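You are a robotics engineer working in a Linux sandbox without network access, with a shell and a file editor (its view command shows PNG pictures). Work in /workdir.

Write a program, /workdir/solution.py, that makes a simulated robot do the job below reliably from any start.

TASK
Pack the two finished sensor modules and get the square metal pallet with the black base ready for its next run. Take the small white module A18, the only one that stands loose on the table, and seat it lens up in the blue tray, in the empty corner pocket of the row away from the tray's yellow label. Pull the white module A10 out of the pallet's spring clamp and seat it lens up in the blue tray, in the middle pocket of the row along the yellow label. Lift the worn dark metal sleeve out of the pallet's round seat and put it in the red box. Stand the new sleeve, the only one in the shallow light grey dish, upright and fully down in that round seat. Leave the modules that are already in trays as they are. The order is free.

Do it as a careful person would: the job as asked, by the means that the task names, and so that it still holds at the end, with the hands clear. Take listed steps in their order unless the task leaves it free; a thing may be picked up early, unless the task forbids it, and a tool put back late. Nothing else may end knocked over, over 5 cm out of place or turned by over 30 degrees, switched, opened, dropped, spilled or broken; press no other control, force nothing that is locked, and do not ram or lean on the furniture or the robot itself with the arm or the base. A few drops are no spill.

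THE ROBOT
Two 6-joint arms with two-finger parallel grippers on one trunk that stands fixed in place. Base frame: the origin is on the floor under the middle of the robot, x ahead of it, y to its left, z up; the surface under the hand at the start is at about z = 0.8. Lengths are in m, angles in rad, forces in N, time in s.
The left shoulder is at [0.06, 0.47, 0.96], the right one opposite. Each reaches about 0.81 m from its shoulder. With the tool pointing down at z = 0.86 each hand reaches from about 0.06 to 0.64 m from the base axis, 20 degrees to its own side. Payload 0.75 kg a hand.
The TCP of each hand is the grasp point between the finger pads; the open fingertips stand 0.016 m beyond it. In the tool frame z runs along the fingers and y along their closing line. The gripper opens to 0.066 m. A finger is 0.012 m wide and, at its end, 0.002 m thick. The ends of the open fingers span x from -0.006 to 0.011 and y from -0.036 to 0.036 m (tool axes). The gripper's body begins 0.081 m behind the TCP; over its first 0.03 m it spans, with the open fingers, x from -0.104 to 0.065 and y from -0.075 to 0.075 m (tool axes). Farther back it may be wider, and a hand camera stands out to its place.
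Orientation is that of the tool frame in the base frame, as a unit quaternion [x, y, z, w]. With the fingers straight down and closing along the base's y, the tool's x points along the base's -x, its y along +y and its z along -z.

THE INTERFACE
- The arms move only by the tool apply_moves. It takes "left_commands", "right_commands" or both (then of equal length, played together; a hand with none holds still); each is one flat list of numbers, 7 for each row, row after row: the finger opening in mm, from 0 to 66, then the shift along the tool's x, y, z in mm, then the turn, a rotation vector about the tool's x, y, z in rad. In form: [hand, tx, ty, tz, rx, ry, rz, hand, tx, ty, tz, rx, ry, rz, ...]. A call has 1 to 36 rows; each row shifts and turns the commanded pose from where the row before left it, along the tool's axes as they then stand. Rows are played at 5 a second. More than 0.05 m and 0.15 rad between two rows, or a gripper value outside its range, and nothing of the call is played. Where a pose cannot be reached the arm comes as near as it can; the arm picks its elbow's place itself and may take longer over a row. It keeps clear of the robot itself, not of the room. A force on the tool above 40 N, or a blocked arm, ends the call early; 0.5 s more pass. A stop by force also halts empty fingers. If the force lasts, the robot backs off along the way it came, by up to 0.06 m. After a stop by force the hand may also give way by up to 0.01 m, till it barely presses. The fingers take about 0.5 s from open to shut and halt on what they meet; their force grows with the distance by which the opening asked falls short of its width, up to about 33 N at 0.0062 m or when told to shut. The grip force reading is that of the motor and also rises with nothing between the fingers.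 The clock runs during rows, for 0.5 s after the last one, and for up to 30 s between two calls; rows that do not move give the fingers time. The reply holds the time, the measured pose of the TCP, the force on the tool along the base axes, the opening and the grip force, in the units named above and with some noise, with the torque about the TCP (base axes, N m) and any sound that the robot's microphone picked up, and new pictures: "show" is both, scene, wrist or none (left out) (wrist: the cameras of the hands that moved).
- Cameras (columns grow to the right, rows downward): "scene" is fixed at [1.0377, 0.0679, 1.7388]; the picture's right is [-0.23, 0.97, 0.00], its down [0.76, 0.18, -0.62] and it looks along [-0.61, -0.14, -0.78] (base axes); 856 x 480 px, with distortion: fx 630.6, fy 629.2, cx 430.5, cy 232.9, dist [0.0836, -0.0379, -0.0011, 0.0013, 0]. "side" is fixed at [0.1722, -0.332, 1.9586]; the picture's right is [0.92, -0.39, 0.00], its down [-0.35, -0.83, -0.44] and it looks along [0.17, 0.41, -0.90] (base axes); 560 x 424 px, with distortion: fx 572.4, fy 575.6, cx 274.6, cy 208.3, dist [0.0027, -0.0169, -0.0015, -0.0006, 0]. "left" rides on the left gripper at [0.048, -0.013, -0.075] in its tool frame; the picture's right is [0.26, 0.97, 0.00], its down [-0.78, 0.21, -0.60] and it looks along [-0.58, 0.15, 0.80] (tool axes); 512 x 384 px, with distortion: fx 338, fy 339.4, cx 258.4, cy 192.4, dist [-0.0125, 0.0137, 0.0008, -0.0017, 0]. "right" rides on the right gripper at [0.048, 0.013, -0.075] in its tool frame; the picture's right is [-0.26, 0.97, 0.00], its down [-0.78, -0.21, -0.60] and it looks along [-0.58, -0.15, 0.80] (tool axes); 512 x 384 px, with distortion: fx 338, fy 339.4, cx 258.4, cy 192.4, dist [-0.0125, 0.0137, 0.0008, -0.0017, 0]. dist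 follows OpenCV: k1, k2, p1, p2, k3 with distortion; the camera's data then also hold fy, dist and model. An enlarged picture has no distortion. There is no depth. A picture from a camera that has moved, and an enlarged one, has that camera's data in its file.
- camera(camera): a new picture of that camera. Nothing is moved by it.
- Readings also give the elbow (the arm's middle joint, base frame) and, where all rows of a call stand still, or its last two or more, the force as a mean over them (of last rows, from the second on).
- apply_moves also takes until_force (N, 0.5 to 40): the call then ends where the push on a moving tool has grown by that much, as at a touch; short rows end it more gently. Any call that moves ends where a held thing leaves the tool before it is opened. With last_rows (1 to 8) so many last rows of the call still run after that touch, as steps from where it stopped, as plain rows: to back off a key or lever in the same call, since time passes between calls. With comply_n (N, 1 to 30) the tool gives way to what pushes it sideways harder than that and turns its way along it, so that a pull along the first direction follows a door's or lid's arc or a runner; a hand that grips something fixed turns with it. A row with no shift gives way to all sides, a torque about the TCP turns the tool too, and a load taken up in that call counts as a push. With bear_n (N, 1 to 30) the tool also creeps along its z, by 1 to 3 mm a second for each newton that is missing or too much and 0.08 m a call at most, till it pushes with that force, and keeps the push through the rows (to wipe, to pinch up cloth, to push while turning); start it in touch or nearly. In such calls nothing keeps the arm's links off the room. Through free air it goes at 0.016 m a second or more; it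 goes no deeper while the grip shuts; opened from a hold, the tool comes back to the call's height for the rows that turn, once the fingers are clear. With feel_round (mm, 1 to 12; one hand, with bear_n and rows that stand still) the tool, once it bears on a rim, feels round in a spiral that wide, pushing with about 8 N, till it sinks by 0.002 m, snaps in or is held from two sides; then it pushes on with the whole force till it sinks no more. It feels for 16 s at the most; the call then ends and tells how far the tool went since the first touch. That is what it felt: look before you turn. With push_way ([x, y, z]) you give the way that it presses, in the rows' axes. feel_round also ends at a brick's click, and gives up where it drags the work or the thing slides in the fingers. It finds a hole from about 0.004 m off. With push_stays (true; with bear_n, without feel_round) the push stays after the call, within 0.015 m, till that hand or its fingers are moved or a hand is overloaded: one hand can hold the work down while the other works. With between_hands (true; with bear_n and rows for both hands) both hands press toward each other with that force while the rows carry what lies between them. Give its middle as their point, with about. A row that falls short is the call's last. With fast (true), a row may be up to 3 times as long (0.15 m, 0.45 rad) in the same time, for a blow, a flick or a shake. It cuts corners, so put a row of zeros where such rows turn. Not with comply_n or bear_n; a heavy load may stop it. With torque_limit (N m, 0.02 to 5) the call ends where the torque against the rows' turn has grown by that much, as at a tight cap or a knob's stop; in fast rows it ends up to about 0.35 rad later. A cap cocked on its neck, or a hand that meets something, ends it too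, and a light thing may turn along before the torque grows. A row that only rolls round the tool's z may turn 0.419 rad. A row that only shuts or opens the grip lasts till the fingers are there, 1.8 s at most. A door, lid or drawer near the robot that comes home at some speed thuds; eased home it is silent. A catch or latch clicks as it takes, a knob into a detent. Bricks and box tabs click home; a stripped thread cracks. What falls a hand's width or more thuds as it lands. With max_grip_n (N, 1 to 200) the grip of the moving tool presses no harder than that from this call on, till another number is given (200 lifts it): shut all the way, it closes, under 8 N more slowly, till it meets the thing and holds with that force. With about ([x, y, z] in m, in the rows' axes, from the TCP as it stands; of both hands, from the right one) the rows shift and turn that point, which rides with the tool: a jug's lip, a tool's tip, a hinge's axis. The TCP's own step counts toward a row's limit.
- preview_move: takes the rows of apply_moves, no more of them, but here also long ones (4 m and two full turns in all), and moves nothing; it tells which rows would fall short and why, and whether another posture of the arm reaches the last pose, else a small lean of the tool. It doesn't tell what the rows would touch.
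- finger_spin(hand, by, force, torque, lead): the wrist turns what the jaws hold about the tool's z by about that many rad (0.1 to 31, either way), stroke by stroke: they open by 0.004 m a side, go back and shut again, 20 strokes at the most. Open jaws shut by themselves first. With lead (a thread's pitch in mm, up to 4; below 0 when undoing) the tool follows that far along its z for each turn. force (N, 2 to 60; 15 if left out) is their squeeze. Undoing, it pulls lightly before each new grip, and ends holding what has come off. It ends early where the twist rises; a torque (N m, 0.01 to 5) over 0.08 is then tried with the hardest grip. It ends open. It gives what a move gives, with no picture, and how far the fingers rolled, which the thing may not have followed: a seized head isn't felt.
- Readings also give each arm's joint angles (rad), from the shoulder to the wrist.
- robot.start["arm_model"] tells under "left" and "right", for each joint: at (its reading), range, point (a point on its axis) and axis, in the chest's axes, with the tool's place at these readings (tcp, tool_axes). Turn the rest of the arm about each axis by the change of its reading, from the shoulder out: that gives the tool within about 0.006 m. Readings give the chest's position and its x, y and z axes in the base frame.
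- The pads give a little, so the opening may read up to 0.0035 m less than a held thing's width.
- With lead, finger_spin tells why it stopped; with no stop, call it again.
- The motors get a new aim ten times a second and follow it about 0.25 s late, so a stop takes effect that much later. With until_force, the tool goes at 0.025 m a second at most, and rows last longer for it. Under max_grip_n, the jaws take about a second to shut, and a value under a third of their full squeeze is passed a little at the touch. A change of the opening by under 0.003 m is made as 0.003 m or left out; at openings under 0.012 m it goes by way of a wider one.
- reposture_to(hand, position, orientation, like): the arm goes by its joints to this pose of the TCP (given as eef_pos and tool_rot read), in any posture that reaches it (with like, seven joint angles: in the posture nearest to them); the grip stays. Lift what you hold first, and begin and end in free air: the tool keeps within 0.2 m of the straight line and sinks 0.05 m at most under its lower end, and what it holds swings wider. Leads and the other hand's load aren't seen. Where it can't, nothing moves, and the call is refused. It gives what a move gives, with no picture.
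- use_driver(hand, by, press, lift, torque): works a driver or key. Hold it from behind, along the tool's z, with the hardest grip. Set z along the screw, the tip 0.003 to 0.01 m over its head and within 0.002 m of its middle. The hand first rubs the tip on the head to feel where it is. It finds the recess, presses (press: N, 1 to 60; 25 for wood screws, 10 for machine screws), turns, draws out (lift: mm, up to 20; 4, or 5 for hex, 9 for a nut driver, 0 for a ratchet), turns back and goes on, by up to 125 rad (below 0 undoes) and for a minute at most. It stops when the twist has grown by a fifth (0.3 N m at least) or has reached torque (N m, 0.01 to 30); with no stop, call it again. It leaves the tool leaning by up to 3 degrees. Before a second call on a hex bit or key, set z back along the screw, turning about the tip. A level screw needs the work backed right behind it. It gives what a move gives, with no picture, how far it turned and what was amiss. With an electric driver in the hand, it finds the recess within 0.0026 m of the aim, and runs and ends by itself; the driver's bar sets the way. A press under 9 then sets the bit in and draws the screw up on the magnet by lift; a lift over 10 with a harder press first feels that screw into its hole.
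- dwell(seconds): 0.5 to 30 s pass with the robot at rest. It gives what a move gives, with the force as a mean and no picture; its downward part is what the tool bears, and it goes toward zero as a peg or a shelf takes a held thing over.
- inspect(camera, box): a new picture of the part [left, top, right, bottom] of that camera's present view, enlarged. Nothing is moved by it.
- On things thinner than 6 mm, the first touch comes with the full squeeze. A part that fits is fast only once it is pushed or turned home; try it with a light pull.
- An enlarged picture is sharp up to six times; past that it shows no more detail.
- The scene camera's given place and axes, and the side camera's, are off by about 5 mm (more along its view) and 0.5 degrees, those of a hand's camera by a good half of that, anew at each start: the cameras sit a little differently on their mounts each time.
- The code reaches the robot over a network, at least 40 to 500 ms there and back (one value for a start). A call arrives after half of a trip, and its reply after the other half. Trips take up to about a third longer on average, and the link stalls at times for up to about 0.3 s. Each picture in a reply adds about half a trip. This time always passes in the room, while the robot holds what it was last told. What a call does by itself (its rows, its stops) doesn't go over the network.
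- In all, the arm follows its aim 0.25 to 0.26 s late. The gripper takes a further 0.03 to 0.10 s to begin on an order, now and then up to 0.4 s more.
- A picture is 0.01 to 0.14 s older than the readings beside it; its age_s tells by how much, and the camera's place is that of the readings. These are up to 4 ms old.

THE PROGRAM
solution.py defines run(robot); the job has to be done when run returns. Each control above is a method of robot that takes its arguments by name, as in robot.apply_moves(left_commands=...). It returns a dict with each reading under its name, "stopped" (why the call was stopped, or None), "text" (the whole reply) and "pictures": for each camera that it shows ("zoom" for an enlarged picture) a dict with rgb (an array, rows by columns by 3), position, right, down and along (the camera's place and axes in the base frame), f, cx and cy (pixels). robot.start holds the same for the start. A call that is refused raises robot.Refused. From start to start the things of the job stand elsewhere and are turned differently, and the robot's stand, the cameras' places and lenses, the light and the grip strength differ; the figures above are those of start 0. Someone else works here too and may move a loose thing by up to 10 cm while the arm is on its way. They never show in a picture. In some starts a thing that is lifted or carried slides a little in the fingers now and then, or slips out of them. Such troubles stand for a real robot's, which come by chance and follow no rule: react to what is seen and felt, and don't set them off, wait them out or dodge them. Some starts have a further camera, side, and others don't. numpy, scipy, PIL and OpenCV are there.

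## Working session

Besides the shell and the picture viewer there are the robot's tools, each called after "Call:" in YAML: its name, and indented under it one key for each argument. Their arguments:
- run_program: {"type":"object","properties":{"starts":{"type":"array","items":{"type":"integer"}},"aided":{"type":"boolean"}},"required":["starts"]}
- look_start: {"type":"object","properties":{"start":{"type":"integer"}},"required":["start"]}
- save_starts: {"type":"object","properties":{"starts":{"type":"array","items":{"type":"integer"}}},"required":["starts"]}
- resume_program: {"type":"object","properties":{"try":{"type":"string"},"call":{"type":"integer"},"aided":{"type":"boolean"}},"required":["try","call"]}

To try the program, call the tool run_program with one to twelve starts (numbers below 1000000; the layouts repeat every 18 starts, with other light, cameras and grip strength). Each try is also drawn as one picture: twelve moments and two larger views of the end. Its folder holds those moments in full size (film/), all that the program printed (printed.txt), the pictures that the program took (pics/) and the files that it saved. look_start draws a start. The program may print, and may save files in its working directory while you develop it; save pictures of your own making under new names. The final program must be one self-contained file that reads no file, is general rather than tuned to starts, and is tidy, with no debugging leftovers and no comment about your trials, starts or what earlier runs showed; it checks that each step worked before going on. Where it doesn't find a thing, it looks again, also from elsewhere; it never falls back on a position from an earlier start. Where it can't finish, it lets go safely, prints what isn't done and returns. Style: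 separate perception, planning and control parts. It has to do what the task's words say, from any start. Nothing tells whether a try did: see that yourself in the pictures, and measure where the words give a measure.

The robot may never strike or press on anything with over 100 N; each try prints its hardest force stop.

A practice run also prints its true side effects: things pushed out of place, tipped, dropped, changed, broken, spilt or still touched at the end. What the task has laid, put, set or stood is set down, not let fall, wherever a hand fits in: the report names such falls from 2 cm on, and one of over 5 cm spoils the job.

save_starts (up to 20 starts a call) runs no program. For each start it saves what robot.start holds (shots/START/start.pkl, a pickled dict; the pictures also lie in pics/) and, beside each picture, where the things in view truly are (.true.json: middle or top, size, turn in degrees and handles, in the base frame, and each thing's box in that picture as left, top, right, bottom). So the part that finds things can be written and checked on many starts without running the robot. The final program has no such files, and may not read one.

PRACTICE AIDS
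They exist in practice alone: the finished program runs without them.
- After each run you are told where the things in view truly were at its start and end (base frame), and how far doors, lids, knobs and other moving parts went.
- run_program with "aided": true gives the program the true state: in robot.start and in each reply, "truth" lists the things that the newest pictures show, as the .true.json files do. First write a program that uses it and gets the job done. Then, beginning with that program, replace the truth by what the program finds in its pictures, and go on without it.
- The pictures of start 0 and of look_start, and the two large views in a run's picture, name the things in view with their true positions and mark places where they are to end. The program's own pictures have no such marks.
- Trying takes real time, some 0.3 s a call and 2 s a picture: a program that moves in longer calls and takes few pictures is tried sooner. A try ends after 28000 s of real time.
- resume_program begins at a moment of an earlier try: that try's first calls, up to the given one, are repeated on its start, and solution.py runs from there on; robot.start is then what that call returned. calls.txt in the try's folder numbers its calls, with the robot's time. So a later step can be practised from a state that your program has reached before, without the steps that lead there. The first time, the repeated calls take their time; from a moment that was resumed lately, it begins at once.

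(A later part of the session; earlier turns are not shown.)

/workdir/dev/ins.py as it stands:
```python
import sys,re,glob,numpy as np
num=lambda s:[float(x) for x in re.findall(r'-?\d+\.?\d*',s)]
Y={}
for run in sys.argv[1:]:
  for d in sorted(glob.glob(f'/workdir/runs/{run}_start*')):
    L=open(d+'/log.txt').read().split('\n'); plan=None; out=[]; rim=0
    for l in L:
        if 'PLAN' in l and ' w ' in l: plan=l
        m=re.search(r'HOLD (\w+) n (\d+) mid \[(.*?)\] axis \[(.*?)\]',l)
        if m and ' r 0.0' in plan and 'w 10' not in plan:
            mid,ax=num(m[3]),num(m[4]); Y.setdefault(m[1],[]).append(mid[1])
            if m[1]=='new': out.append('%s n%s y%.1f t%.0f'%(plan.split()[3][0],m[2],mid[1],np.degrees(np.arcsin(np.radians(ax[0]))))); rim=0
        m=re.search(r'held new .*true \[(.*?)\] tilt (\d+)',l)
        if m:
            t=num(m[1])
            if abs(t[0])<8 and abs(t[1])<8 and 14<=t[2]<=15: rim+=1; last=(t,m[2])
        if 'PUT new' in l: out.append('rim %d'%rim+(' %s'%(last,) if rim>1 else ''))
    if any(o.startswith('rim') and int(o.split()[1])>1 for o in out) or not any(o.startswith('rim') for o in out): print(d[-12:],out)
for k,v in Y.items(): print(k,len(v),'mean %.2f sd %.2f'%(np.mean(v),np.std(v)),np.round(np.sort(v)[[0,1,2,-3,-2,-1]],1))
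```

View /workdir/v/a.png

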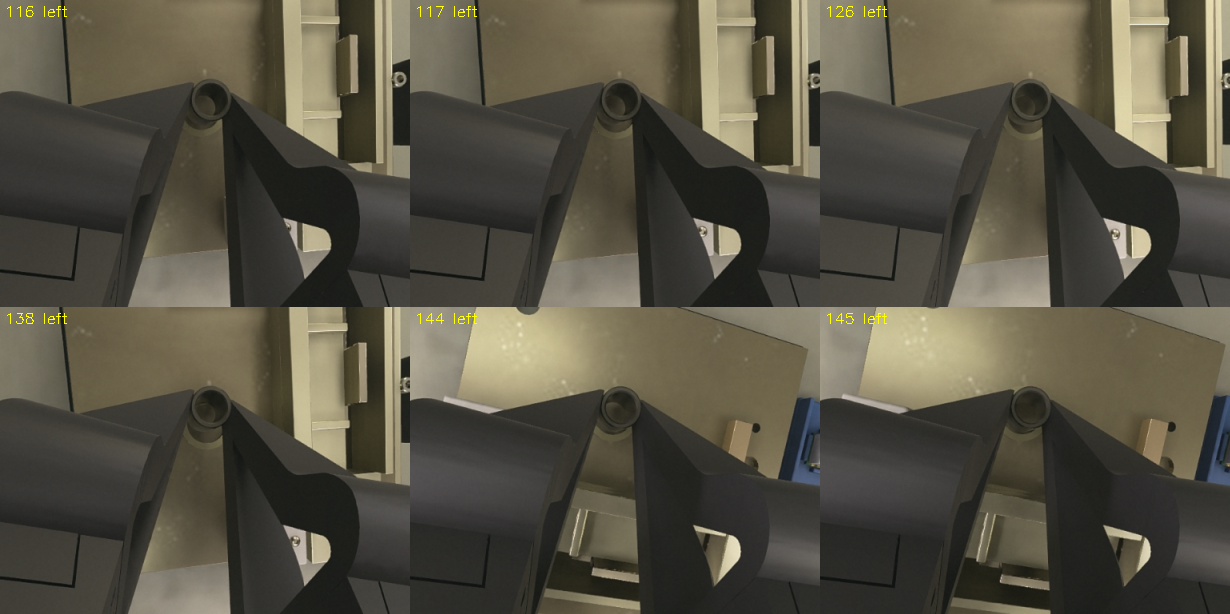

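Call:
run_program:
  starts: [122,125,143,140,161,158,126,127,133,134,141,142]
  aided: true

```text
start 122: the program ran to its end; ended at 482 s after 121 calls; force stops 0; side effects: none; picture: runs/028_start122/film.png
truly, at the start (base frame, m): sensor module middle [0.564, 0.03, 0.814], turned 163.0 degrees; blue module tray back right pocket top [0.47, -0.174, 0.805], turned -90.0 degrees; sensor module middle [0.403, 0.076, 0.872], turned -90.0 degrees; blue module tray front middle pocket top [0.416, -0.12, 0.805], turned -90.0 degrees; worn lens sleeve middle [0.454, 0.092, 0.858], turned -90.0 degrees; red reject box middle [0.396, 0.267, 0.817], turned -92.0 degrees; lens sleeve middle [0.628, 0.135, 0.815], turned -90.0 degrees; round pallet seat top [0.454, 0.092, 0.847], turned -90.0 degrees; nest jaw middle [0.413, 0.045, 0.852], slid to 0.0004 (shut 0.0, open 0.006); workpiece pallet middle [0.433, 0.08, 0.835], turned -90.0 degrees; pressure knob middle [0.585, 0.32, 0.866], turned to 0.0 degrees (shut -90.0, open 45.0); blue module tray middle [0.443, -0.12, 0.807], turned -90.0 degrees; sensor module middle [0.47, -0.066, 0.819], turned -90.0 degrees; sleeve dish middle [0.628, 0.135, 0.808], turned -86.0 degrees; air valve lever middle [0.585, 0.421, 0.865], turned to 0.0 degrees (shut 0.0, open 90.0); hex key middle [0.733, 0.12, 0.802], turned -78.0 degrees
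truly, at the end (base frame, m): sensor module middle [0.469, -0.174, 0.819], turned 90.0 degrees; blue module tray back right pocket top [0.47, -0.174, 0.805], turned -90.0 degrees; sensor module middle [0.415, -0.121, 0.819], turned -90.0 degrees; blue module tray front middle pocket top [0.416, -0.12, 0.805], turned -90.0 degrees; worn lens sleeve middle [0.393, 0.265, 0.815], turned -122.0 degrees; red reject box middle [0.396, 0.267, 0.817], turned -92.0 degrees; lens sleeve middle [0.454, 0.091, 0.858], turned -74.0 degrees; round pallet seat top [0.454, 0.092, 0.847], turned -90.0 degrees; air valve lever middle [0.585, 0.421, 0.865], turned to 0.0 degrees (shut 0.0, open 90.0); pressure knob middle [0.585, 0.32, 0.866], turned to 0.0 degrees (shut -90.0, open 45.0); trim dial middle [0.55, -0.518, 0.849], turned to 0.0 degrees (shut -90.0, open 90.0); alcohol dispenser dish middle [0.565, 0.55, 0.863], slid to -0.0 (shut 0.0, open 0.005); store button middle [0.542, -0.572, 0.843], slid to -0.0 (shut 0.0, open 0.003); blue module tray middle [0.443, -0.12, 0.807], turned -90.0 degrees; workpiece pallet middle [0.433, 0.08, 0.835], turned -90.0 degrees; nest jaw middle [0.413, 0.045, 0.852], slid to -0.0 (shut 0.0, open 0.006)
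truly, parts that move: nest jaw slides from 0 (shut) to 6 (open) mm: 0.4 at the start, -0 to 0.6 on the way, -0 at the end; pressure knob turns from -90 (shut) to 45 (open) degrees: 0 at the start, 0 to 0 on the way, 0 at the end; air valve lever turns from 0 (shut) to 90 (open) degrees: 0 at the start, 0 to 0 on the way, 0 at the end; alcohol dispenser dish slides from 0 (shut) to 5 (open) mm: -0 at the start, -0 to -0 on the way, -0 at the end; trim dial turns from -90 (shut) to 90 (open) degrees: 0 at the start, 0 to 0 on the way, 0 at the end; store button slides from 0 (shut) to 3 (open) mm: -0 at the start, -0 to -0 on the way, -0 at the end; test button slides from 0 (shut) to 3 (open) mm: -0 at the start, -0 to -0 on the way, -0 at the end

start 125: the program ran to its end; ended at 460 s after 171 calls; force stops 0; side effects: none; picture: runs/028_start125/film.png
truly, at the start (base frame, m): sensor module middle [0.602, -0.24, 0.814], turned -74.0 degrees; blue module tray back right pocket top [0.482, -0.224, 0.805], turned -90.0 degrees; sensor module middle [0.415, 0.026, 0.872], turned -90.0 degrees; blue module tray front middle pocket top [0.428, -0.17, 0.805], turned -90.0 degrees; worn lens sleeve middle [0.466, 0.042, 0.858], turned -90.0 degrees; red reject box middle [0.528, 0.284, 0.817], turned -178.0 degrees; lens sleeve middle [0.64, 0.085, 0.815], turned -90.0 degrees; round pallet seat top [0.466, 0.042, 0.847], turned -90.0 degrees; nest jaw middle [0.425, -0.005, 0.852], slid to 0.0004 (shut 0.0, open 0.006); workpiece pallet middle [0.445, 0.03, 0.835], turned -90.0 degrees; blue module tray middle [0.455, -0.17, 0.807], turned -90.0 degrees; sensor module middle [0.482, -0.116, 0.819], turned -90.0 degrees; sleeve dish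 middle [0.64, 0.085, 0.808], turned -86.0 degrees; pressure knob middle [0.685, 0.27, 0.866], turned to 0.0 degrees (shut -90.0, open 45.0)
truly, at the end (base frame, m): sensor module middle [0.482, -0.223, 0.819], turned -90.0 degrees; blue module tray back right pocket top [0.482, -0.224, 0.805], turned -90.0 degrees; sensor module middle [0.429, -0.169, 0.819], turned -90.0 degrees; blue module tray front middle pocket top [0.428, -0.17, 0.805], turned -90.0 degrees; worn lens sleeve middle [0.524, 0.282, 0.815], turned -86.0 degrees; red reject box middle [0.528, 0.284, 0.817], turned -178.0 degrees; lens sleeve middle [0.466, 0.042, 0.858], turned -172.0 degrees; round pallet seat top [0.466, 0.042, 0.847], turned -90.0 degrees; blue module tray middle [0.455, -0.17, 0.807], turned -90.0 degrees
truly, parts that move: nest jaw slides from 0 (shut) to 6 (open) mm: 0.4 at the start, -0 to 0.6 on the way, -0 at the end; pressure knob turns from -90 (shut) to 45 (open) degrees: 0 at the start, 0 to 0 on the way, 0 at the end; air valve lever turns from 0 (shut) to 90 (open) degrees: 0 at the start, 0 to 0 on the way, 0 at the end; alcohol dispenser dish slides from 0 (shut) to 5 (open) mm: -0 at the start, -0 to -0 on the way, -0 at the end

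start 143: the program ran to its end; ended at 423 s after 131 calls; force stops 0; side effects: none; picture: runs/028_start143/film.png
truly, at the start (base frame, m): sensor module middle [0.602, -0.24, 0.814], turned -74.0 degrees; blue module tray back right pocket top [0.482, -0.224, 0.805], turned -90.0 degrees; sensor module middle [0.415, 0.026, 0.872], turned -90.0 degrees; blue module tray front middle pocket top [0.428, -0.17, 0.805], turned -90.0 degrees; worn lens sleeve middle [0.466, 0.042, 0.858], turned -90.0 degrees; red reject box middle [0.528, 0.284, 0.817], turned -178.0 degrees; lens sleeve middle [0.64, 0.085, 0.815], turned -90.0 degrees; round pallet seat top [0.466, 0.042, 0.847], turned -90.0 degrees; nest jaw middle [0.425, -0.005, 0.852], slid to 0.0004 (shut 0.0, open 0.006); workpiece pallet middle [0.445, 0.03, 0.835], turned -90.0 degrees; return button middle [0.644, -0.752, 0.855], slid to -0.0 (shut 0.0, open 0.003); feed button middle [0.644, -0.805, 0.855], slid to -0.0 (shut 0.0, open 0.003); test button middle [0.642, -0.655, 0.843], slid to -0.0 (shut 0.0, open 0.003); store button middle [0.642, -0.622, 0.843], slid to -0.0 (shut 0.0, open 0.003); emergency stop button middle [0.66, -0.872, 0.881], slid to 0.0 (shut 0.0, open 0.007); nest switch middle [0.695, -0.75, 0.861], turned to 0.0 degrees (shut 0.0, open 90.0)
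truly, at the end (base frame, m): sensor module middle [0.481, -0.225, 0.819], turned -90.0 degrees; blue module tray back right pocket top [0.482, -0.224, 0.805], turned -90.0 degrees; sensor module middle [0.428, -0.171, 0.819], turned -90.0 degrees; blue module tray front middle pocket top [0.428, -0.17, 0.805], turned -90.0 degrees; worn lens sleeve middle [0.524, 0.284, 0.815], turned -88.0 degrees; red reject box middle [0.528, 0.284, 0.817], turned -178.0 degrees; lens sleeve middle [0.466, 0.043, 0.858], turned -153.0 degrees; round pallet seat top [0.466, 0.043, 0.847], turned -90.0 degrees; blue module tray middle [0.455, -0.17, 0.807], turned -90.0 degrees; sensor module middle [0.482, -0.116, 0.819], turned -90.0 degrees
truly, parts that move: nest jaw slides from 0 (shut) to 6 (open) mm: 0.4 at the start, -0 to 0.6 on the way, -0 at the end; return button slides from 0 (shut) to 3 (open) mm: -0 at the start, -0 to -0 on the way, -0 at the end; feed button slides from 0 (shut) to 3 (open) mm: -0 at the start, -0 to -0 on the way, -0 at the end; test button slides from 0 (shut) to 3 (open) mm: -0 at the start, -0 to -0 on the way, -0 at the end; store button slides from 0 (shut) to 3 (open) mm: -0 at the start, -0 to -0 on the way, -0 at the end; emergency stop button slides from 0 (shut) to 7 (open) mm: 0 at the start, 0 to 0 on the way, 0 at the end; nest switch turns from 0 (shut) to 90 (open) degrees: 0 at the start, 0 to 0 on the way, 0 at the end; pressure knob turns from -90 (shut) to 45 (open) degrees: 0 at the start, 0 to 0 on the way, 0 at the end
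the right arm did not get there (stopped in row 2 (right hand): the held thing left the tool; the commanded pose is now the measured one)
new is not where it was

start 140: the program ran to its end; ended at 434 s after 123 calls; force stops 0; side effects: none; picture: runs/028_start140/film.png
truly, at the start (base frame, m): sensor module middle [0.564, 0.03, 0.814], turned 163.0 degrees; blue module tray back right pocket top [0.47, -0.174, 0.805], turned -90.0 degrees; sensor module middle [0.403, 0.076, 0.872], turned -90.0 degrees; blue module tray front middle pocket top [0.416, -0.12, 0.805], turned -90.0 degrees; worn lens sleeve middle [0.454, 0.092, 0.858], turned -90.0 degrees; red reject box middle [0.396, 0.267, 0.817], turned -92.0 degrees; lens sleeve middle [0.628, 0.135, 0.815], turned -90.0 degrees; round pallet seat top [0.454, 0.092, 0.847], turned -90.0 degrees; nest jaw middle [0.413, 0.045, 0.852], slid to 0.0004 (shut 0.0, open 0.006); sensor module middle [0.47, -0.066, 0.819], turned -90.0 degrees; blue module tray middle [0.443, -0.12, 0.807], turned -90.0 degrees; workpiece pallet middle [0.433, 0.08, 0.835], turned -90.0 degrees; pressure knob middle [0.585, 0.32, 0.866], turned to 0.0 degrees (shut -90.0, open 45.0); sleeve dish middle [0.628, 0.135, 0.808], turned -86.0 degrees; air valve lever middle [0.585, 0.421, 0.865], turned to 0.0 degrees (shut 0.0, open 90.0); sensor module middle [0.63, -0.319, 0.819], turned -88.0 degrees
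truly, at the end (base frame, m): sensor module middle [0.471, -0.174, 0.819], turned 89.0 degrees; blue module tray back right pocket top [0.47, -0.175, 0.805], turned -90.0 degrees; sensor module middle [0.416, -0.12, 0.819], turned -90.0 degrees; blue module tray front middle pocket top [0.416, -0.121, 0.805], turned -90.0 degrees; worn lens sleeve middle [0.393, 0.267, 0.815], turned -127.0 degrees; red reject box middle [0.396, 0.267, 0.817], turned -92.0 degrees; lens sleeve middle [0.454, 0.091, 0.858], turned -74.0 degrees; round pallet seat top [0.454, 0.092, 0.847], turned -90.0 degrees; air valve lever middle [0.585, 0.421, 0.865], turned to 0.0 degrees (shut 0.0, open 90.0); pressure knob middle [0.585, 0.32, 0.866], turned to 0.0 degrees (shut -90.0, open 45.0); trim dial middle [0.55, -0.518, 0.849], turned to 0.0 degrees (shut -90.0, open 90.0); alcohol dispenser dish middle [0.565, 0.55, 0.863], slid to -0.0 (shut 0.0, open 0.005); store button middle [0.542, -0.572, 0.843], slid to -0.0 (shut 0.0, open 0.003); blue module tray middle [0.443, -0.121, 0.807], turned -90.0 degrees; workpiece pallet middle [0.433, 0.08, 0.835], turned -90.0 degrees; nest jaw middle [0.413, 0.045, 0.852], slid to -0.0 (shut 0.0, open 0.006)
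truly, parts that move: nest jaw slides from 0 (shut) to 6 (open) mm: 0.4 at the start, -0 to 0.5 on the way, -0 at the end; pressure knob turns from -90 (shut) to 45 (open) degrees: 0 at the start, 0 to 0 on the way, 0 at the end; air valve lever turns from 0 (shut) to 90 (open) degrees: 0 at the start, 0 to 0 on the way, 0 at the end; alcohol dispenser dish slides from 0 (shut) to 5 (open) mm: -0 at the start, -0 to -0 on the way, -0 at the end; trim dial turns from -90 (shut) to 90 (open) degrees: 0 at the start, 0 to 0 on the way, 0 at the end; store button slides from 0 (shut) to 3 (open) mm: -0 at the start, -0 to -0 on the way, -0 at the end; test button slides from 0 (shut) to 3 (open) mm: -0 at the start, -0 to -0 on the way, -0 at the end

start 161: the program ran to its end; ended at 837 s after 276 calls; force stops 0; side effects: none; picture: runs/028_start161/film.png
truly, at the start (base frame, m): sensor module middle [0.602, -0.24, 0.814], turned -74.0 degrees; blue module tray back right pocket top [0.482, -0.224, 0.805], turned -90.0 degrees; sensor module middle [0.415, 0.026, 0.872], turned -90.0 degrees; blue module tray front middle pocket top [0.428, -0.17, 0.805], turned -90.0 degrees; worn lens sleeve middle [0.466, 0.042, 0.858], turned -90.0 degrees; red reject box middle [0.528, 0.284, 0.817], turned -178.0 degrees; lens sleeve middle [0.64, 0.085, 0.815], turned -90.0 degrees; round pallet seat top [0.466, 0.042, 0.847], turned -90.0 degrees; nest jaw middle [0.425, -0.005, 0.852], slid to 0.0004 (shut 0.0, open 0.006); workpiece pallet middle [0.445, 0.03, 0.835], turned -90.0 degrees; blue module tray middle [0.455, -0.17, 0.807], turned -90.0 degrees; sensor module middle [0.482, -0.116, 0.819], turned -90.0 degrees; sleeve dish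 middle [0.64, 0.085, 0.808], turned -86.0 degrees; pressure knob middle [0.685, 0.27, 0.866], turned to 0.0 degrees (shut -90.0, open 45.0)
truly, at the end (base frame, m): sensor module middle [0.481, -0.225, 0.819], turned -90.0 degrees; blue module tray back right pocket top [0.482, -0.225, 0.805], turned -90.0 degrees; sensor module middle [0.427, -0.172, 0.819], turned -91.0 degrees; blue module tray front middle pocket top [0.428, -0.171, 0.805], turned -90.0 degrees; worn lens sleeve middle [0.524, 0.281, 0.815], turned -88.0 degrees; red reject box middle [0.528, 0.284, 0.817], turned -178.0 degrees; lens sleeve middle [0.466, 0.047, 0.858], turned -172.0 degrees; round pallet seat top [0.466, 0.042, 0.847], turned -90.0 degrees; blue module tray middle [0.455, -0.171, 0.807], turned -90.0 degrees; sensor module middle [0.482, -0.117, 0.819], turned -90.0 degrees
truly, parts that move: nest jaw slides from 0 (shut) to 6 (open) mm: 0.4 at the start, -0 to 0.6 on the way, -0 at the end; pressure knob turns from -90 (shut) to 45 (open) degrees: 0 at the start, 0 to 0 on the way, 0 at the end; air valve lever turns from 0 (shut) to 90 (open) degrees: 0 at the start, 0 to 0 on the way, 0 at the end; alcohol dispenser dish slides from 0 (shut) to 5 (open) mm: -0 at the start, -0 to -0 on the way, -0 at the end
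new is not where it was
new is not where it was
new is not where it was
new is not where it was
new is not where it was
new is not where it was
new cannot be found
new cannot be found
Not done: the new sleeve in the round seat

start 158: the program ran to its end; ended at 441 s after 124 calls; force stops 0; side effects: none; picture: runs/028_start158/film.png
truly, at the start (base frame, m): sensor module middle [0.564, 0.03, 0.814], turned 163.0 degrees; blue module tray back right pocket top [0.47, -0.174, 0.805], turned -90.0 degrees; sensor module middle [0.403, 0.076, 0.872], turned -90.0 degrees; blue module tray front middle pocket top [0.416, -0.12, 0.805], turned -90.0 degrees; worn lens sleeve middle [0.454, 0.092, 0.858], turned -90.0 degrees; red reject box middle [0.396, 0.267, 0.817], turned -92.0 degrees; lens sleeve middle [0.628, 0.135, 0.815], turned -90.0 degrees; round pallet seat top [0.454, 0.092, 0.847], turned -90.0 degrees; nest jaw middle [0.413, 0.045, 0.852], slid to 0.0004 (shut 0.0, open 0.006); sensor module middle [0.47, -0.066, 0.819], turned -90.0 degrees; blue module tray middle [0.443, -0.12, 0.807], turned -90.0 degrees; workpiece pallet middle [0.433, 0.08, 0.835], turned -90.0 degrees; pressure knob middle [0.585, 0.32, 0.866], turned to 0.0 degrees (shut -90.0, open 45.0); sleeve dish middle [0.628, 0.135, 0.808], turned -86.0 degrees; sensor module middle [0.63, -0.319, 0.819], turned -88.0 degrees
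truly, at the end (base frame, m): sensor module middle [0.47, -0.174, 0.819], turned 90.0 degrees; blue module tray back right pocket top [0.47, -0.174, 0.805], turned -90.0 degrees; sensor module middle [0.416, -0.12, 0.819], turned -90.0 degrees; blue module tray front middle pocket top [0.416, -0.12, 0.805], turned -90.0 degrees; worn lens sleeve middle [0.392, 0.266, 0.815], turned -123.0 degrees; red reject box middle [0.396, 0.267, 0.817], turned -92.0 degrees; lens sleeve middle [0.453, 0.092, 0.858], turned -179.0 degrees; round pallet seat top [0.454, 0.092, 0.847], turned -90.0 degrees; air valve lever middle [0.585, 0.421, 0.865], turned to 0.0 degrees (shut 0.0, open 90.0); pressure knob middle [0.585, 0.32, 0.866], turned to 0.0 degrees (shut -90.0, open 45.0); trim dial middle [0.55, -0.518, 0.849], turned to 0.0 degrees (shut -90.0, open 90.0); alcohol dispenser dish middle [0.565, 0.55, 0.863], slid to -0.0 (shut 0.0, open 0.005); blue module tray middle [0.443, -0.12, 0.807], turned -90.0 degrees; workpiece pallet middle [0.433, 0.08, 0.835], turned -90.0 degrees; alcohol dispenser middle [0.565, 0.55, 0.827], turned -90.0 degrees; nest jaw middle [0.413, 0.045, 0.852], slid to -0.0 (shut 0.0, open 0.006)
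truly, parts that move: nest jaw slides from 0 (shut) to 6 (open) mm: 0.4 at the start, -0 to 0.6 on the way, -0 at the end; pressure knob turns from -90 (shut) to 45 (open) degrees: 0 at the start, 0 to 0 on the way, 0 at the end; air valve lever turns from 0 (shut) to 90 (open) degrees: 0 at the start, 0 to 0 on the way, 0 at the end; alcohol dispenser dish slides from 0 (shut) to 5 (open) mm: -0 at the start, -0 to -0 on the way, -0 at the end; trim dial turns from -90 (shut) to 90 (open) degrees: 0 at the start, 0 to 0 on the way, 0 at the end
A18 is not where it was

start 126: the program ran to its end; ended at 404 s after 105 calls; force stops 0; side effects: none; picture: runs/028_start126/film.png
truly, at the start (base frame, m): sensor module middle [0.564, -0.031, 0.814], turned 37.0 degrees; blue module tray back right pocket top [0.448, -0.124, 0.805], turned -90.0 degrees; sensor module middle [0.381, 0.126, 0.872], turned -90.0 degrees; blue module tray front middle pocket top [0.394, -0.07, 0.805], turned -90.0 degrees; worn lens sleeve middle [0.432, 0.142, 0.858], turned -90.0 degrees; red reject box middle [0.408, 0.353, 0.817], turned -44.0 degrees; lens sleeve middle [0.606, 0.185, 0.815], turned -90.0 degrees; round pallet seat top [0.432, 0.142, 0.847], turned -90.0 degrees; nest jaw middle [0.391, 0.095, 0.852], slid to 0.0004 (shut 0.0, open 0.006); workpiece pallet middle [0.411, 0.13, 0.835], turned -90.0 degrees; blue module tray middle [0.421, -0.07, 0.807], turned -90.0 degrees; sensor module middle [0.448, -0.016, 0.819], turned -90.0 degrees; pressure knob middle [0.585, 0.37, 0.866], turned to 0.0 degrees (shut -90.0, open 45.0); sleeve dish middle [0.606, 0.185, 0.808], turned -86.0 degrees; air valve lever middle [0.585, 0.471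, 0.865], turned to 0.0 degrees (shut 0.0, open 90.0); hex key middle [0.711, 0.17, 0.802], turned -78.0 degrees
truly, at the end (base frame, m): sensor module middle [0.448, -0.124, 0.819], turned 90.0 degrees; blue module tray back right pocket top [0.448, -0.124, 0.805], turned -90.0 degrees; sensor module middle [0.394, -0.07, 0.819], turned -91.0 degrees; blue module tray front middle pocket top [0.394, -0.07, 0.805], turned -90.0 degrees; worn lens sleeve middle [0.405, 0.35, 0.815], turned -72.0 degrees; red reject box middle [0.408, 0.353, 0.817], turned -44.0 degrees; lens sleeve middle [0.431, 0.142, 0.858], turned -90.0 degrees; round pallet seat top [0.432, 0.142, 0.847], turned -90.0 degrees; workpiece pallet middle [0.411, 0.13, 0.835], turned -90.0 degrees; trim dial middle [0.55, -0.468, 0.849], turned to 0.0 degrees (shut -90.0, open 90.0); nest jaw middle [0.391, 0.095, 0.852], slid to -0.0 (shut 0.0, open 0.006); pressure knob middle [0.585, 0.37, 0.866], turned to 0.0 degrees (shut -90.0, open 45.0); store button middle [0.542, -0.522, 0.843], slid to -0.0 (shut 0.0, open 0.003); air valve lever middle [0.585, 0.471, 0.865], turned to 0.0 degrees (shut 0.0, open 90.0)
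truly, parts that move: nest jaw slides from 0 (shut) to 6 (open) mm: 0.4 at the start, -0 to 0.6 on the way, -0 at the end; pressure knob turns from -90 (shut) to 45 (open) degrees: 0 at the start, 0 to 0 on the way, 0 at the end; air valve lever turns from 0 (shut) to 90 (open) degrees: 0 at the start, 0 to 0 on the way, 0 at the end; trim dial turns from -90 (shut) to 90 (open) degrees: 0 at the start, 0 to 0 on the way, 0 at the end; store button slides from 0 (shut) to 3 (open) mm: -0 at the start, -0 to -0 on the way, -0 at the end; test button slides from 0 (shut) to 3 (open) mm: -0 at the start, -0 to -0 on the way, -0 at the end

start 127: the program ran to its end; ended at 274 s after 80 calls; force stops 0; side effects: none; picture: runs/028_start127/film.png
truly, at the start (base frame, m): sensor module middle [0.602, 0.039, 0.814], turned -76.0 degrees; blue module tray back right pocket top [0.362, -0.124, 0.805], turned -90.0 degrees; sensor module middle [0.295, 0.126, 0.872], turned -90.0 degrees; blue module tray front middle pocket top [0.308, -0.07, 0.805], turned -90.0 degrees; worn lens sleeve middle [0.346, 0.142, 0.858], turned -90.0 degrees; red reject box middle [0.323, 0.372, 0.817], turned -167.0 degrees; lens sleeve middle [0.52, 0.185, 0.815], turned -90.0 degrees; round pallet seat top [0.346, 0.142, 0.847], turned -90.0 degrees; sensor module middle [0.362, -0.016, 0.819], turned -90.0 degrees; blue module tray middle [0.335, -0.07, 0.807], turned -90.0 degrees; nest jaw middle [0.305, 0.095, 0.852], slid to 0.0004 (shut 0.0, open 0.006); workpiece pallet middle [0.325, 0.13, 0.835], turned -90.0 degrees; sensor module middle [0.522, -0.269, 0.819], turned -89.0 degrees; sleeve dish middle [0.52, 0.185, 0.808], turned -86.0 degrees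; pressure knob middle [0.585, 0.37, 0.866], turned to 0.0 degrees (shut -90.0, open 45.0); sensor module middle [0.576, -0.267, 0.819], turned -89.0 degrees
truly, at the end (base frame, m): sensor module middle [0.361, -0.123, 0.819], turned -90.0 degrees; blue module tray back right pocket top [0.362, -0.123, 0.805], turned -90.0 degrees; sensor module middle [0.308, -0.069, 0.819], turned -90.0 degrees; blue module tray front middle pocket top [0.308, -0.069, 0.805], turned -90.0 degrees; worn lens sleeve middle [0.321, 0.371, 0.815], turned -46.0 degrees; red reject box middle [0.323, 0.372, 0.817], turned -167.0 degrees; lens sleeve middle [0.346, 0.141, 0.858], turned -91.0 degrees; round pallet seat top [0.346, 0.142, 0.847], turned -90.0 degrees; workpiece pallet middle [0.325, 0.13, 0.835], turned -90.0 degrees; nest jaw middle [0.305, 0.095, 0.852], slid to -0.0 (shut 0.0, open 0.006); sensor module middle [0.524, -0.377, 0.819], turned -89.0 degrees; sensor module middle [0.523, -0.323, 0.819], turned -89.0 degrees; trim dial middle [0.55, -0.468, 0.849], turned to 0.0 degrees (shut -90.0, open 90.0); pressure knob middle [0.585, 0.37, 0.866], turned to 0.0 degrees (shut -90.0, open 45.0); sensor module middle [0.522, -0.269, 0.819], turned -89.0 degrees; air valve lever middle [0.585, 0.471, 0.865], turned to 0.0 degrees (shut 0.0, open 90.0)
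truly, parts that move: nest jaw slides from 0 (shut) to 6 (open) mm: 0.4 at the start, -0 to 0.6 on the way, -0 at the end; pressure knob turns from -90 (shut) to 45 (open) degrees: 0 at the start, 0 to 0 on the way, 0 at the end; trim dial turns from -90 (shut) to 90 (open) degrees: 0 at the start, 0 to 0 on the way, 0 at the end; air valve lever turns from 0 (shut) to 90 (open) degrees: 0 at the start, 0 to 0 on the way, 0 at the end; store button slides from 0 (shut) to 3 (open) mm: -0 at the start, -0 to -0 on the way, -0 at the end; alcohol dispenser dish slides from 0 (shut) to 5 (open) mm: -0 at the start, -0 to -0 on the way, -0 at the end

start 133: the program ran to its end; ended at 505 s after 137 calls; force stops 0; side effects: none; picture: runs/028_start133/film.png
truly, at the start (base frame, m): sensor module middle [0.602, 0.033, 0.814], turned -109.0 degrees; blue module tray back right pocket top [0.522, -0.124, 0.805], turned -90.0 degrees; sensor module middle [0.455, 0.126, 0.872], turned -90.0 degrees; blue module tray front middle pocket top [0.468, -0.07, 0.805], turned -90.0 degrees; worn lens sleeve middle [0.506, 0.142, 0.858], turned -90.0 degrees; red reject box middle [0.379, 0.405, 0.817], turned 142.0 degrees; lens sleeve middle [0.68, 0.185, 0.815], turned -90.0 degrees; round pallet seat top [0.506, 0.142, 0.847], turned -90.0 degrees; nest jaw middle [0.465, 0.095, 0.852], slid to 0.0004 (shut 0.0, open 0.006); blue module tray middle [0.495, -0.07, 0.807], turned -90.0 degrees; sensor module middle [0.522, -0.016, 0.819], turned -90.0 degrees; workpiece pallet middle [0.485, 0.13, 0.835], turned -90.0 degrees; pressure knob middle [0.635, 0.37, 0.866], turned to 0.0 degrees (shut -90.0, open 45.0); air valve lever middle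 [0.635, 0.471, 0.865], turned to 0.0 degrees (shut 0.0, open 90.0); sleeve dish middle [0.68, 0.185, 0.808], turned -86.0 degrees
truly, at the end (base frame, m): sensor module middle [0.522, -0.123, 0.819], turned -90.0 degrees; blue module tray back right pocket top [0.522, -0.124, 0.805], turned -90.0 degrees; sensor module middle [0.468, -0.07, 0.819], turned -90.0 degrees; blue module tray front middle pocket top [0.468, -0.07, 0.805], turned -90.0 degrees; worn lens sleeve middle [0.376, 0.404, 0.815], turned -68.0 degrees; red reject box middle [0.379, 0.405, 0.817], turned 142.0 degrees; lens sleeve middle [0.505, 0.142, 0.858], turned -74.0 degrees; round pallet seat top [0.506, 0.142, 0.847], turned -90.0 degrees; nest jaw middle [0.465, 0.095, 0.852], slid to -0.0 (shut 0.0, open 0.006); workpiece pallet middle [0.485, 0.13, 0.835], turned -90.0 degrees; trim dial middle [0.6, -0.468, 0.849], turned to 0.0 degrees (shut -90.0, open 90.0); pressure knob middle [0.635, 0.37, 0.866], turned to 0.0 degrees (shut -90.0, open 45.0); store button middle [0.592, -0.522, 0.843], slid to -0.0 (shut 0.0, open 0.003)
truly, parts that move: nest jaw slides from 0 (shut) to 6 (open) mm: 0.4 at the start, -0 to 0.5 on the way, -0 at the end; pressure knob turns from -90 (shut) to 45 (open) degrees: 0 at the start, 0 to 0 on the way, 0 at the end; air valve lever turns from 0 (shut) to 90 (open) degrees: 0 at the start, 0 to 0 on the way, 0 at the end; trim dial turns from -90 (shut) to 90 (open) degrees: 0 at the start, 0 to 0 on the way, 0 at the end; alcohol dispenser dish slides from 0 (shut) to 5 (open) mm: -0 at the start, -0 to -0 on the way, -0 at the end; right spares door turns from 0 (shut) to 110 (open) degrees: 0 at the start, 0 to 0 on the way, 0 at the end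; store button slides from 0 (shut) to 3 (open) mm: -0 at the start, -0 to -0 on the way, -0 at the end

start 134: the program ran to its end; ended at 387 s after 103 calls; force stops 0; side effects: none; picture: runs/028_start134/film.png
truly, at the start (base frame, m): sensor module middle [0.576, -0.017, 0.814], turned -140.0 degrees; blue module tray back right pocket top [0.347, -0.124, 0.805], turned -90.0 degrees; sensor module middle [0.28, 0.126, 0.872], turned -90.0 degrees; blue module tray front middle pocket top [0.293, -0.07, 0.805], turned -90.0 degrees; worn lens sleeve middle [0.331, 0.142, 0.858], turned -90.0 degrees; red reject box middle [0.414, 0.36, 0.817], turned 171.0 degrees; lens sleeve middle [0.505, 0.185, 0.815], turned -90.0 degrees; round pallet seat top [0.331, 0.142, 0.847], turned -90.0 degrees; return button middle [0.544, -0.652, 0.855], slid to -0.0 (shut 0.0, open 0.003); feed button middle [0.544, -0.705, 0.855], slid to -0.0 (shut 0.0, open 0.003); test button middle [0.542, -0.555, 0.843], slid to -0.0 (shut 0.0, open 0.003); emergency stop button middle [0.56, -0.772, 0.881], slid to 0.0 (shut 0.0, open 0.007); nest switch middle [0.595, -0.65, 0.861], turned to 0.0 degrees (shut 0.0, open 90.0); store button middle [0.542, -0.522, 0.843], slid to -0.0 (shut 0.0, open 0.003); nest jaw middle [0.29, 0.095, 0.852], slid to 0.0004 (shut 0.0, open 0.006); workpiece pallet middle [0.31, 0.13, 0.835], turned -90.0 degrees
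truly, at the end (base frame, m): sensor module middle [0.346, -0.125, 0.819], turned -90.0 degrees; blue module tray back right pocket top [0.347, -0.124, 0.805], turned -90.0 degrees; sensor module middle [0.293, -0.071, 0.819], turned -90.0 degrees; blue module tray front middle pocket top [0.293, -0.07, 0.805], turned -90.0 degrees; worn lens sleeve middle [0.411, 0.358, 0.815], turned -55.0 degrees; red reject box middle [0.414, 0.36, 0.817], turned 171.0 degrees; lens sleeve middle [0.331, 0.142, 0.858], turned -74.0 degrees; round pallet seat top [0.331, 0.142, 0.847], turned -90.0 degrees; workpiece pallet middle [0.31, 0.13, 0.835], turned -90.0 degrees; nest jaw middle [0.29, 0.095, 0.852], slid to -0.0 (shut 0.0, open 0.006); sensor module middle [0.509, -0.377, 0.819], turned -89.0 degrees; sensor module middle [0.508, -0.323, 0.819], turned -89.0 degrees; trim dial middle [0.55, -0.468, 0.849], turned to 0.0 degrees (shut -90.0, open 90.0); sensor module middle [0.507, -0.269, 0.819], turned -89.0 degrees; pressure knob middle [0.585, 0.37, 0.866], turned to 0.0 degrees (shut -90.0, open 45.0); store button middle [0.542, -0.522, 0.843], slid to -0.0 (shut 0.0, open 0.003)
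truly, parts that move: return button slides from 0 (shut) to 3 (open) mm: -0 at the start, -0 to -0 on the way, -0 at the end; feed button slides from 0 (shut) to 3 (open) mm: -0 at the start, -0 to -0 on the way, -0 at the end; test button slides from 0 (shut) to 3 (open) mm: -0 at the start, -0 to -0 on the way, -0 at the end; emergency stop button slides from 0 (shut) to 7 (open) mm: 0 at the start, 0 to 0 on the way, 0 at the end; nest switch turns from 0 (shut) to 90 (open) degrees: 0 at the start, 0 to 0 on the way, 0 at the end; store button slides from 0 (shut) to 3 (open) mm: -0 at the start, -0 to -0 on the way, -0 at the end; nest jaw slides from 0 (shut) to 6 (open) mm: 0.4 at the start, -0 to 0.5 on the way, -0 at the end; trim dial turns from -90 (shut) to 90 (open) degrees: 0 at the start, 0 to 0 on the way, 0 at the end

start 141: the program ran to its end; ended at 327 s after 83 calls; force stops 0; side effects: none; picture: runs/028_start141/film.png
truly, at the start (base frame, m): sensor module middle [0.642, -0.106, 0.814], turned 128.0 degrees; blue module tray back right pocket top [0.444, -0.324, 0.805], turned -90.0 degrees; sensor module middle [0.377, -0.074, 0.872], turned -90.0 degrees; blue module tray front middle pocket top [0.39, -0.27, 0.805], turned -90.0 degrees; worn lens sleeve middle [0.428, -0.058, 0.858], turned -90.0 degrees; red reject box middle [0.303, 0.13, 0.817], turned -140.0 degrees; lens sleeve middle [0.602, -0.015, 0.815], turned -90.0 degrees; round pallet seat top [0.428, -0.058, 0.847], turned -90.0 degrees; blue module tray middle [0.417, -0.27, 0.807], turned -90.0 degrees; sensor module middle [0.444, -0.216, 0.819], turned -90.0 degrees; nest jaw middle [0.387, -0.105, 0.852], slid to 0.0004 (shut 0.0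, open 0.006); workpiece pallet middle [0.407, -0.07, 0.835], turned -90.0 degrees; sensor module middle [0.604, -0.469, 0.819], turned -89.0 degrees; pressure knob middle [0.585, 0.17, 0.866], turned to 0.0 degrees (shut -90.0, open 45.0); sensor module middle [0.605, -0.523, 0.819], turned -89.0 degrees; sensor module middle [0.657, -0.467, 0.819], turned -89.0 degrees
truly, at the end (base frame, m): sensor module middle [0.443, -0.324, 0.819], turned 90.0 degrees; blue module tray back right pocket top [0.444, -0.324, 0.805], turned -90.0 degrees; sensor module middle [0.391, -0.269, 0.819], turned -90.0 degrees; blue module tray front middle pocket top [0.39, -0.27, 0.805], turned -90.0 degrees; worn lens sleeve middle [0.303, 0.131, 0.815], turned -172.0 degrees; red reject box middle [0.303, 0.13, 0.817], turned -140.0 degrees; lens sleeve middle [0.428, -0.058, 0.858], turned -15.0 degrees; round pallet seat top [0.428, -0.058, 0.847], turned -90.0 degrees; blue module tray middle [0.417, -0.27, 0.807], turned -90.0 degrees; sensor module middle [0.444, -0.216, 0.819], turned -90.0 degrees; nest jaw middle [0.387, -0.105, 0.852], slid to -0.0 (shut 0.0, open 0.006); alcohol dispenser dish middle [0.565, 0.4, 0.863], slid to -0.0 (shut 0.0, open 0.005); alcohol dispenser middle [0.565, 0.4, 0.827], turned -90.0 degrees; air valve lever middle [0.585, 0.271, 0.865], turned to 0.0 degrees (shut 0.0, open 90.0); foam cleaning sponge middle [0.56, 0.48, 0.813]; workpiece pallet middle [0.407, -0.07, 0.835], turned -90.0 degrees
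truly, parts that move: nest jaw slides from 0 (shut) to 6 (open) mm: 0.4 at the start, -0 to 0.6 on the way, -0 at the end; pressure knob turns from -90 (shut) to 45 (open) degrees: 0 at the start, 0 to 0 on the way, 0 at the end; alcohol dispenser dish slides from 0 (shut) to 5 (open) mm: -0 at the start, -0 to -0 on the way, -0 at the end; air valve lever turns from 0 (shut) to 90 (open) degrees: 0 at the start, 0 to 0 on the way, 0 at the end; pallet stopper slides from 0 (shut) to 12 (open) mm: -0 at the start, -0 to -0 on the way, -0 at the end

start 142: the program ran to its end; ended at 345 s after 92 calls; force stops 0; side effects: none; picture: runs/028_start142/film.png
truly, at the start (base frame, m): sensor module middle [0.551, 0.007, 0.814], turned -52.0 degrees; blue module tray back right pocket top [0.476, -0.074, 0.805], turned -90.0 degrees; sensor module middle [0.409, 0.176, 0.872], turned -90.0 degrees; blue module tray front middle pocket top [0.422, -0.02, 0.805], turned -90.0 degrees; worn lens sleeve middle [0.46, 0.192, 0.858], turned -90.0 degrees; red reject box middle [0.374, 0.375, 0.817], turned 125.0 degrees; lens sleeve middle [0.634, 0.235, 0.815], turned -90.0 degrees; round pallet seat top [0.46, 0.192, 0.847], turned -90.0 degrees; nest jaw middle [0.419, 0.145, 0.852], slid to 0.0004 (shut 0.0, open 0.006); workpiece pallet middle [0.439, 0.18, 0.835], turned -90.0 degrees; feed button middle [0.594, -0.655, 0.855], slid to -0.0 (shut 0.0, open 0.003); return button middle [0.594, -0.602, 0.855], slid to -0.0 (shut 0.0, open 0.003); emergency stop button middle [0.61, -0.722, 0.881], slid to 0.0 (shut 0.0, open 0.007); test button middle [0.592, -0.505, 0.843], slid to -0.0 (shut 0.0, open 0.003); nest switch middle [0.645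, -0.6, 0.861], turned to 0.0 degrees (shut 0.0, open 90.0); store button middle [0.592, -0.472, 0.843], slid to -0.0 (shut 0.0, open 0.003)
truly, at the end (base frame, m): sensor module middle [0.476, -0.074, 0.819], turned -90.0 degrees; blue module tray back right pocket top [0.476, -0.074, 0.805], turned -90.0 degrees; sensor module middle [0.421, -0.02, 0.819], turned 89.0 degrees; blue module tray front middle pocket top [0.422, -0.02, 0.805], turned -90.0 degrees; worn lens sleeve middle [0.372, 0.374, 0.815], turned -101.0 degrees; red reject box middle [0.374, 0.375, 0.817], turned 125.0 degrees; lens sleeve middle [0.459, 0.191, 0.858], turned -81.0 degrees; round pallet seat top [0.46, 0.192, 0.847], turned -90.0 degrees; nest jaw middle [0.419, 0.145, 0.852], slid to -0.0 (shut 0.0, open 0.006); workpiece pallet middle [0.439, 0.18, 0.835], turned -90.0 degrees; trim dial middle [0.6, -0.418, 0.849], turned to 0.0 degrees (shut -90.0, open 90.0); store button middle [0.592, -0.472, 0.843], slid to -0.0 (shut 0.0, open 0.003); test button middle [0.592, -0.505, 0.843], slid to -0.0 (shut 0.0, open 0.003); pressure knob middle [0.635, 0.42, 0.866], turned to 0.0 degrees (shut -90.0, open 45.0)
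truly, parts that move: nest jaw slides from 0 (shut) to 6 (open) mm: 0.4 at the start, -0 to 0.6 on the way, -0 at the end; feed button slides from 0 (shut) to 3 (open) mm: -0 at the start, -0 to -0 on the way, -0 at the end; return button slides from 0 (shut) to 3 (open) mm: -0 at the start, -0 to -0 on the way, -0 at the end; emergency stop button slides from 0 (shut) to 7 (open) mm: 0 at the start, 0 to 0 on the way, 0 at the end; test button slides from 0 (shut) to 3 (open) mm: -0 at the start, -0 to -0 on the way, -0 at the end; nest switch turns from 0 (shut) to 90 (open) degrees: 0 at the start, 0 to 0 on the way, 0 at the end; store button slides from 0 (shut) to 3 (open) mm: -0 at the start, -0 to -0 on the way, -0 at the end; trim dial turns from -90 (shut) to 90 (open) degrees: 0 at the start, 0 to 0 on the way, 0 at the end
```

```bash
cd /workdir; cat > dev/new.sh <<'E'
#!/bin/sh
awk '/PLAN new/{f=1} f' /workdir/runs/$1/log.txt | grep -E "${3:-held new|PRINT|PLAN|HOLD|LETGO|TRUTH|CAUGHT}" | sed -E 's/ +/ /g; s/\[ /[/g; s/ \]/]/g; s/-0\.( |\])/0\1/g; s/\.( |\])/\1/g' | cut -c1-150| head -${2:-40}
E
chmod +x dev/new.sh; dev/new.sh 028_start161 34; python3 dev/ins.py 028
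```

```text
[63] PLAN new left w 15 tilt 35 r 0.0 to pallet [469.1 37.4 847.1] yaw -60
[71] HOLD new n 86 mid [0.2 0 17.4] axis [33 0 -46.8]
[72] held new still 0.39 slid 0.40 [0.1 0 0.2 -0.1 -0.3 0] true [173 43 -2] tilt 0
[72] PLAN new left w 14 tilt 35 r 0.0 to pallet [468.9 37.2 847.1] yaw -60
[73] held new still 0.46 slid 0.47 [0 0.1 0.8 -0.5 -0.3 0] true [-2 2 46] tilt 1
[74] held new still 0.46 slid 0.49 [0.1 -0.1 -0.6 0.2 0 0] true [0 0 27] tilt 1
[75] held new still 0.51 slid 0.56 [0.1 -0.2 -1.1 0.3 0.3 0] true [0 -1 19] tilt 2
[76] held new still 0.53 slid 0.58 [0.1 -0.2 -1 0.2 0.3 0] true [0 -1 18] tilt 1
[77] held new still 0.55 slid 0.61 [0 -0.1 -1.1 0.4 0.5 0] true [-1 -2 19] tilt 1
[78] held new still 0.52 slid 0.57 [0.1 -0.2 -1.1 0.4 0.3 0] true [-1 -2 20] tilt 2
[79] held new still 0.50 slid 0.55 [0.1 -0.2 -1 0.3 0.3 0] true [-1 -2 20] tilt 2
[80] held new still 0.53 slid 0.59 [-0.1 -0.1 -1.1 0.5 0.9 0] true [1 -3 17] tilt 2
[81] held new still 0.55 slid 0.61 [0 0 -1 0.7 0.7 0] true [1 -4 16] tilt 2
[82] held new still 0.45 slid 0.49 [0.2 -0.2 -0.9 0.3 0 0] true [0 -2 28] tilt 2
[83] held new still 0.54 slid 0.60 [0 -0.1 -0.9 0.4 0.6 0] true [-1 -3 19] tilt 2
[84] held new still 0.52 slid 0.58 [0 -0.1 -1 0.3 0.4 0] true [0 -3 19] tilt 2
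[85] held new still 0.52 slid 0.56 [0.1 -0.1 -0.9 0.3 0.3 0] true [1 -3 19] tilt 2
[86] held new still 0.52 slid 0.57 [0.1 -0.2 -1 0.3 0.1 0] true [-1 -4 20] tilt 2
[87] held new still 0.51 slid 0.56 [0 -0.1 -1 0.5 0.5 0] true [0 -3 20] tilt 3
[88] held new still 0.56 slid 0.60 [-0.4 0.1 -1.1 1.1 1.5 0] true [1 -4 16] tilt 2
[89] held new still 0.55 slid 0.61 [0 -0.1 -1 0.6 0.5 0] true [1 -4 16] tilt 2
[90] held new still 0.44 slid 0.50 [0.1 -0.2 -0.9 0.4 0.1 0] SLID true [1 -4 30] tilt 2
[91] held new still 0.57 slid 0.58 [-0.1 0 -0.3 0.1 0.4 0] true [0 -3 19] tilt 2
[92] held new still 0.51 slid 0.52 [0 0 -0.2 0.1 0.1 0] true [1 -3 22] tilt 2
[93] held new still 0.54 slid 0.55 [-0.1 0 -0.3 0 0.3 0] true [1 -3 20] tilt 2
[94] held new still 0.57 slid 0.57 [0 -0.1 -0.4 0 0.3 0] true [1 -3 19] tilt 2
[95] held new still 0.52 slid 0.53 [0 0 -0.3 0.2 0.1 0] true [1 -3 21] tilt 2
[96] held new still 0.60 slid 0.62 [-0.2 0 -0.4 0.4 0.7 0] true [1 -3 16] tilt 2
[97] held new still 0.60 slid 0.61 [-0.1 0.1 -0.4 0.5 0.5 0] true [1 -4 16] tilt 2
[98] TRUTH new was held [467 38 863] [466 42 862] tilt 17 yaw -145.0
[98] LETGO new settled 0.26 askew 0.39 [-5.2 1 -1.6 -1.6 -2.1 0] [-1.2 0.4 -3 -2.1 -14.9 0] true [0 0 15] tilt 17
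[99] TRUTH new moved [466 42 862] [466 47 858] tilt 70 yaw -172.0
[99] PRINT new is not where it was
[107] PLAN new left w 15 tilt -20 r 0.0 to pallet [468.4 37.1 847] yaw 30
028_start134 ['l n94 y-0.0 t0', "rim 2 ([1.0, -1.0, 15.0], '2')"]
028_start158 ['l n90 y0.2 t-25', "rim 4 ([2.0, -1.0, 15.0], '1')"]
028_start161 ['l n86 y-0.0 t35']
worn 12 mean 0.11 sd 0.12 [0.  0.  0.  0.1 0.3 0.4]
A10 15 mean -0.04 sd 0.13 [-0.2 -0.2 -0.2  0.1  0.1  0.2]
A18 14 mean -0.07 sd 0.16 [-0.6 -0.1 -0.1 -0.   0.1  0.1]
new 12 mean 0.02 sd 0.19 [-0.3 -0.3 -0.1  0.2  0.3  0.3]
```

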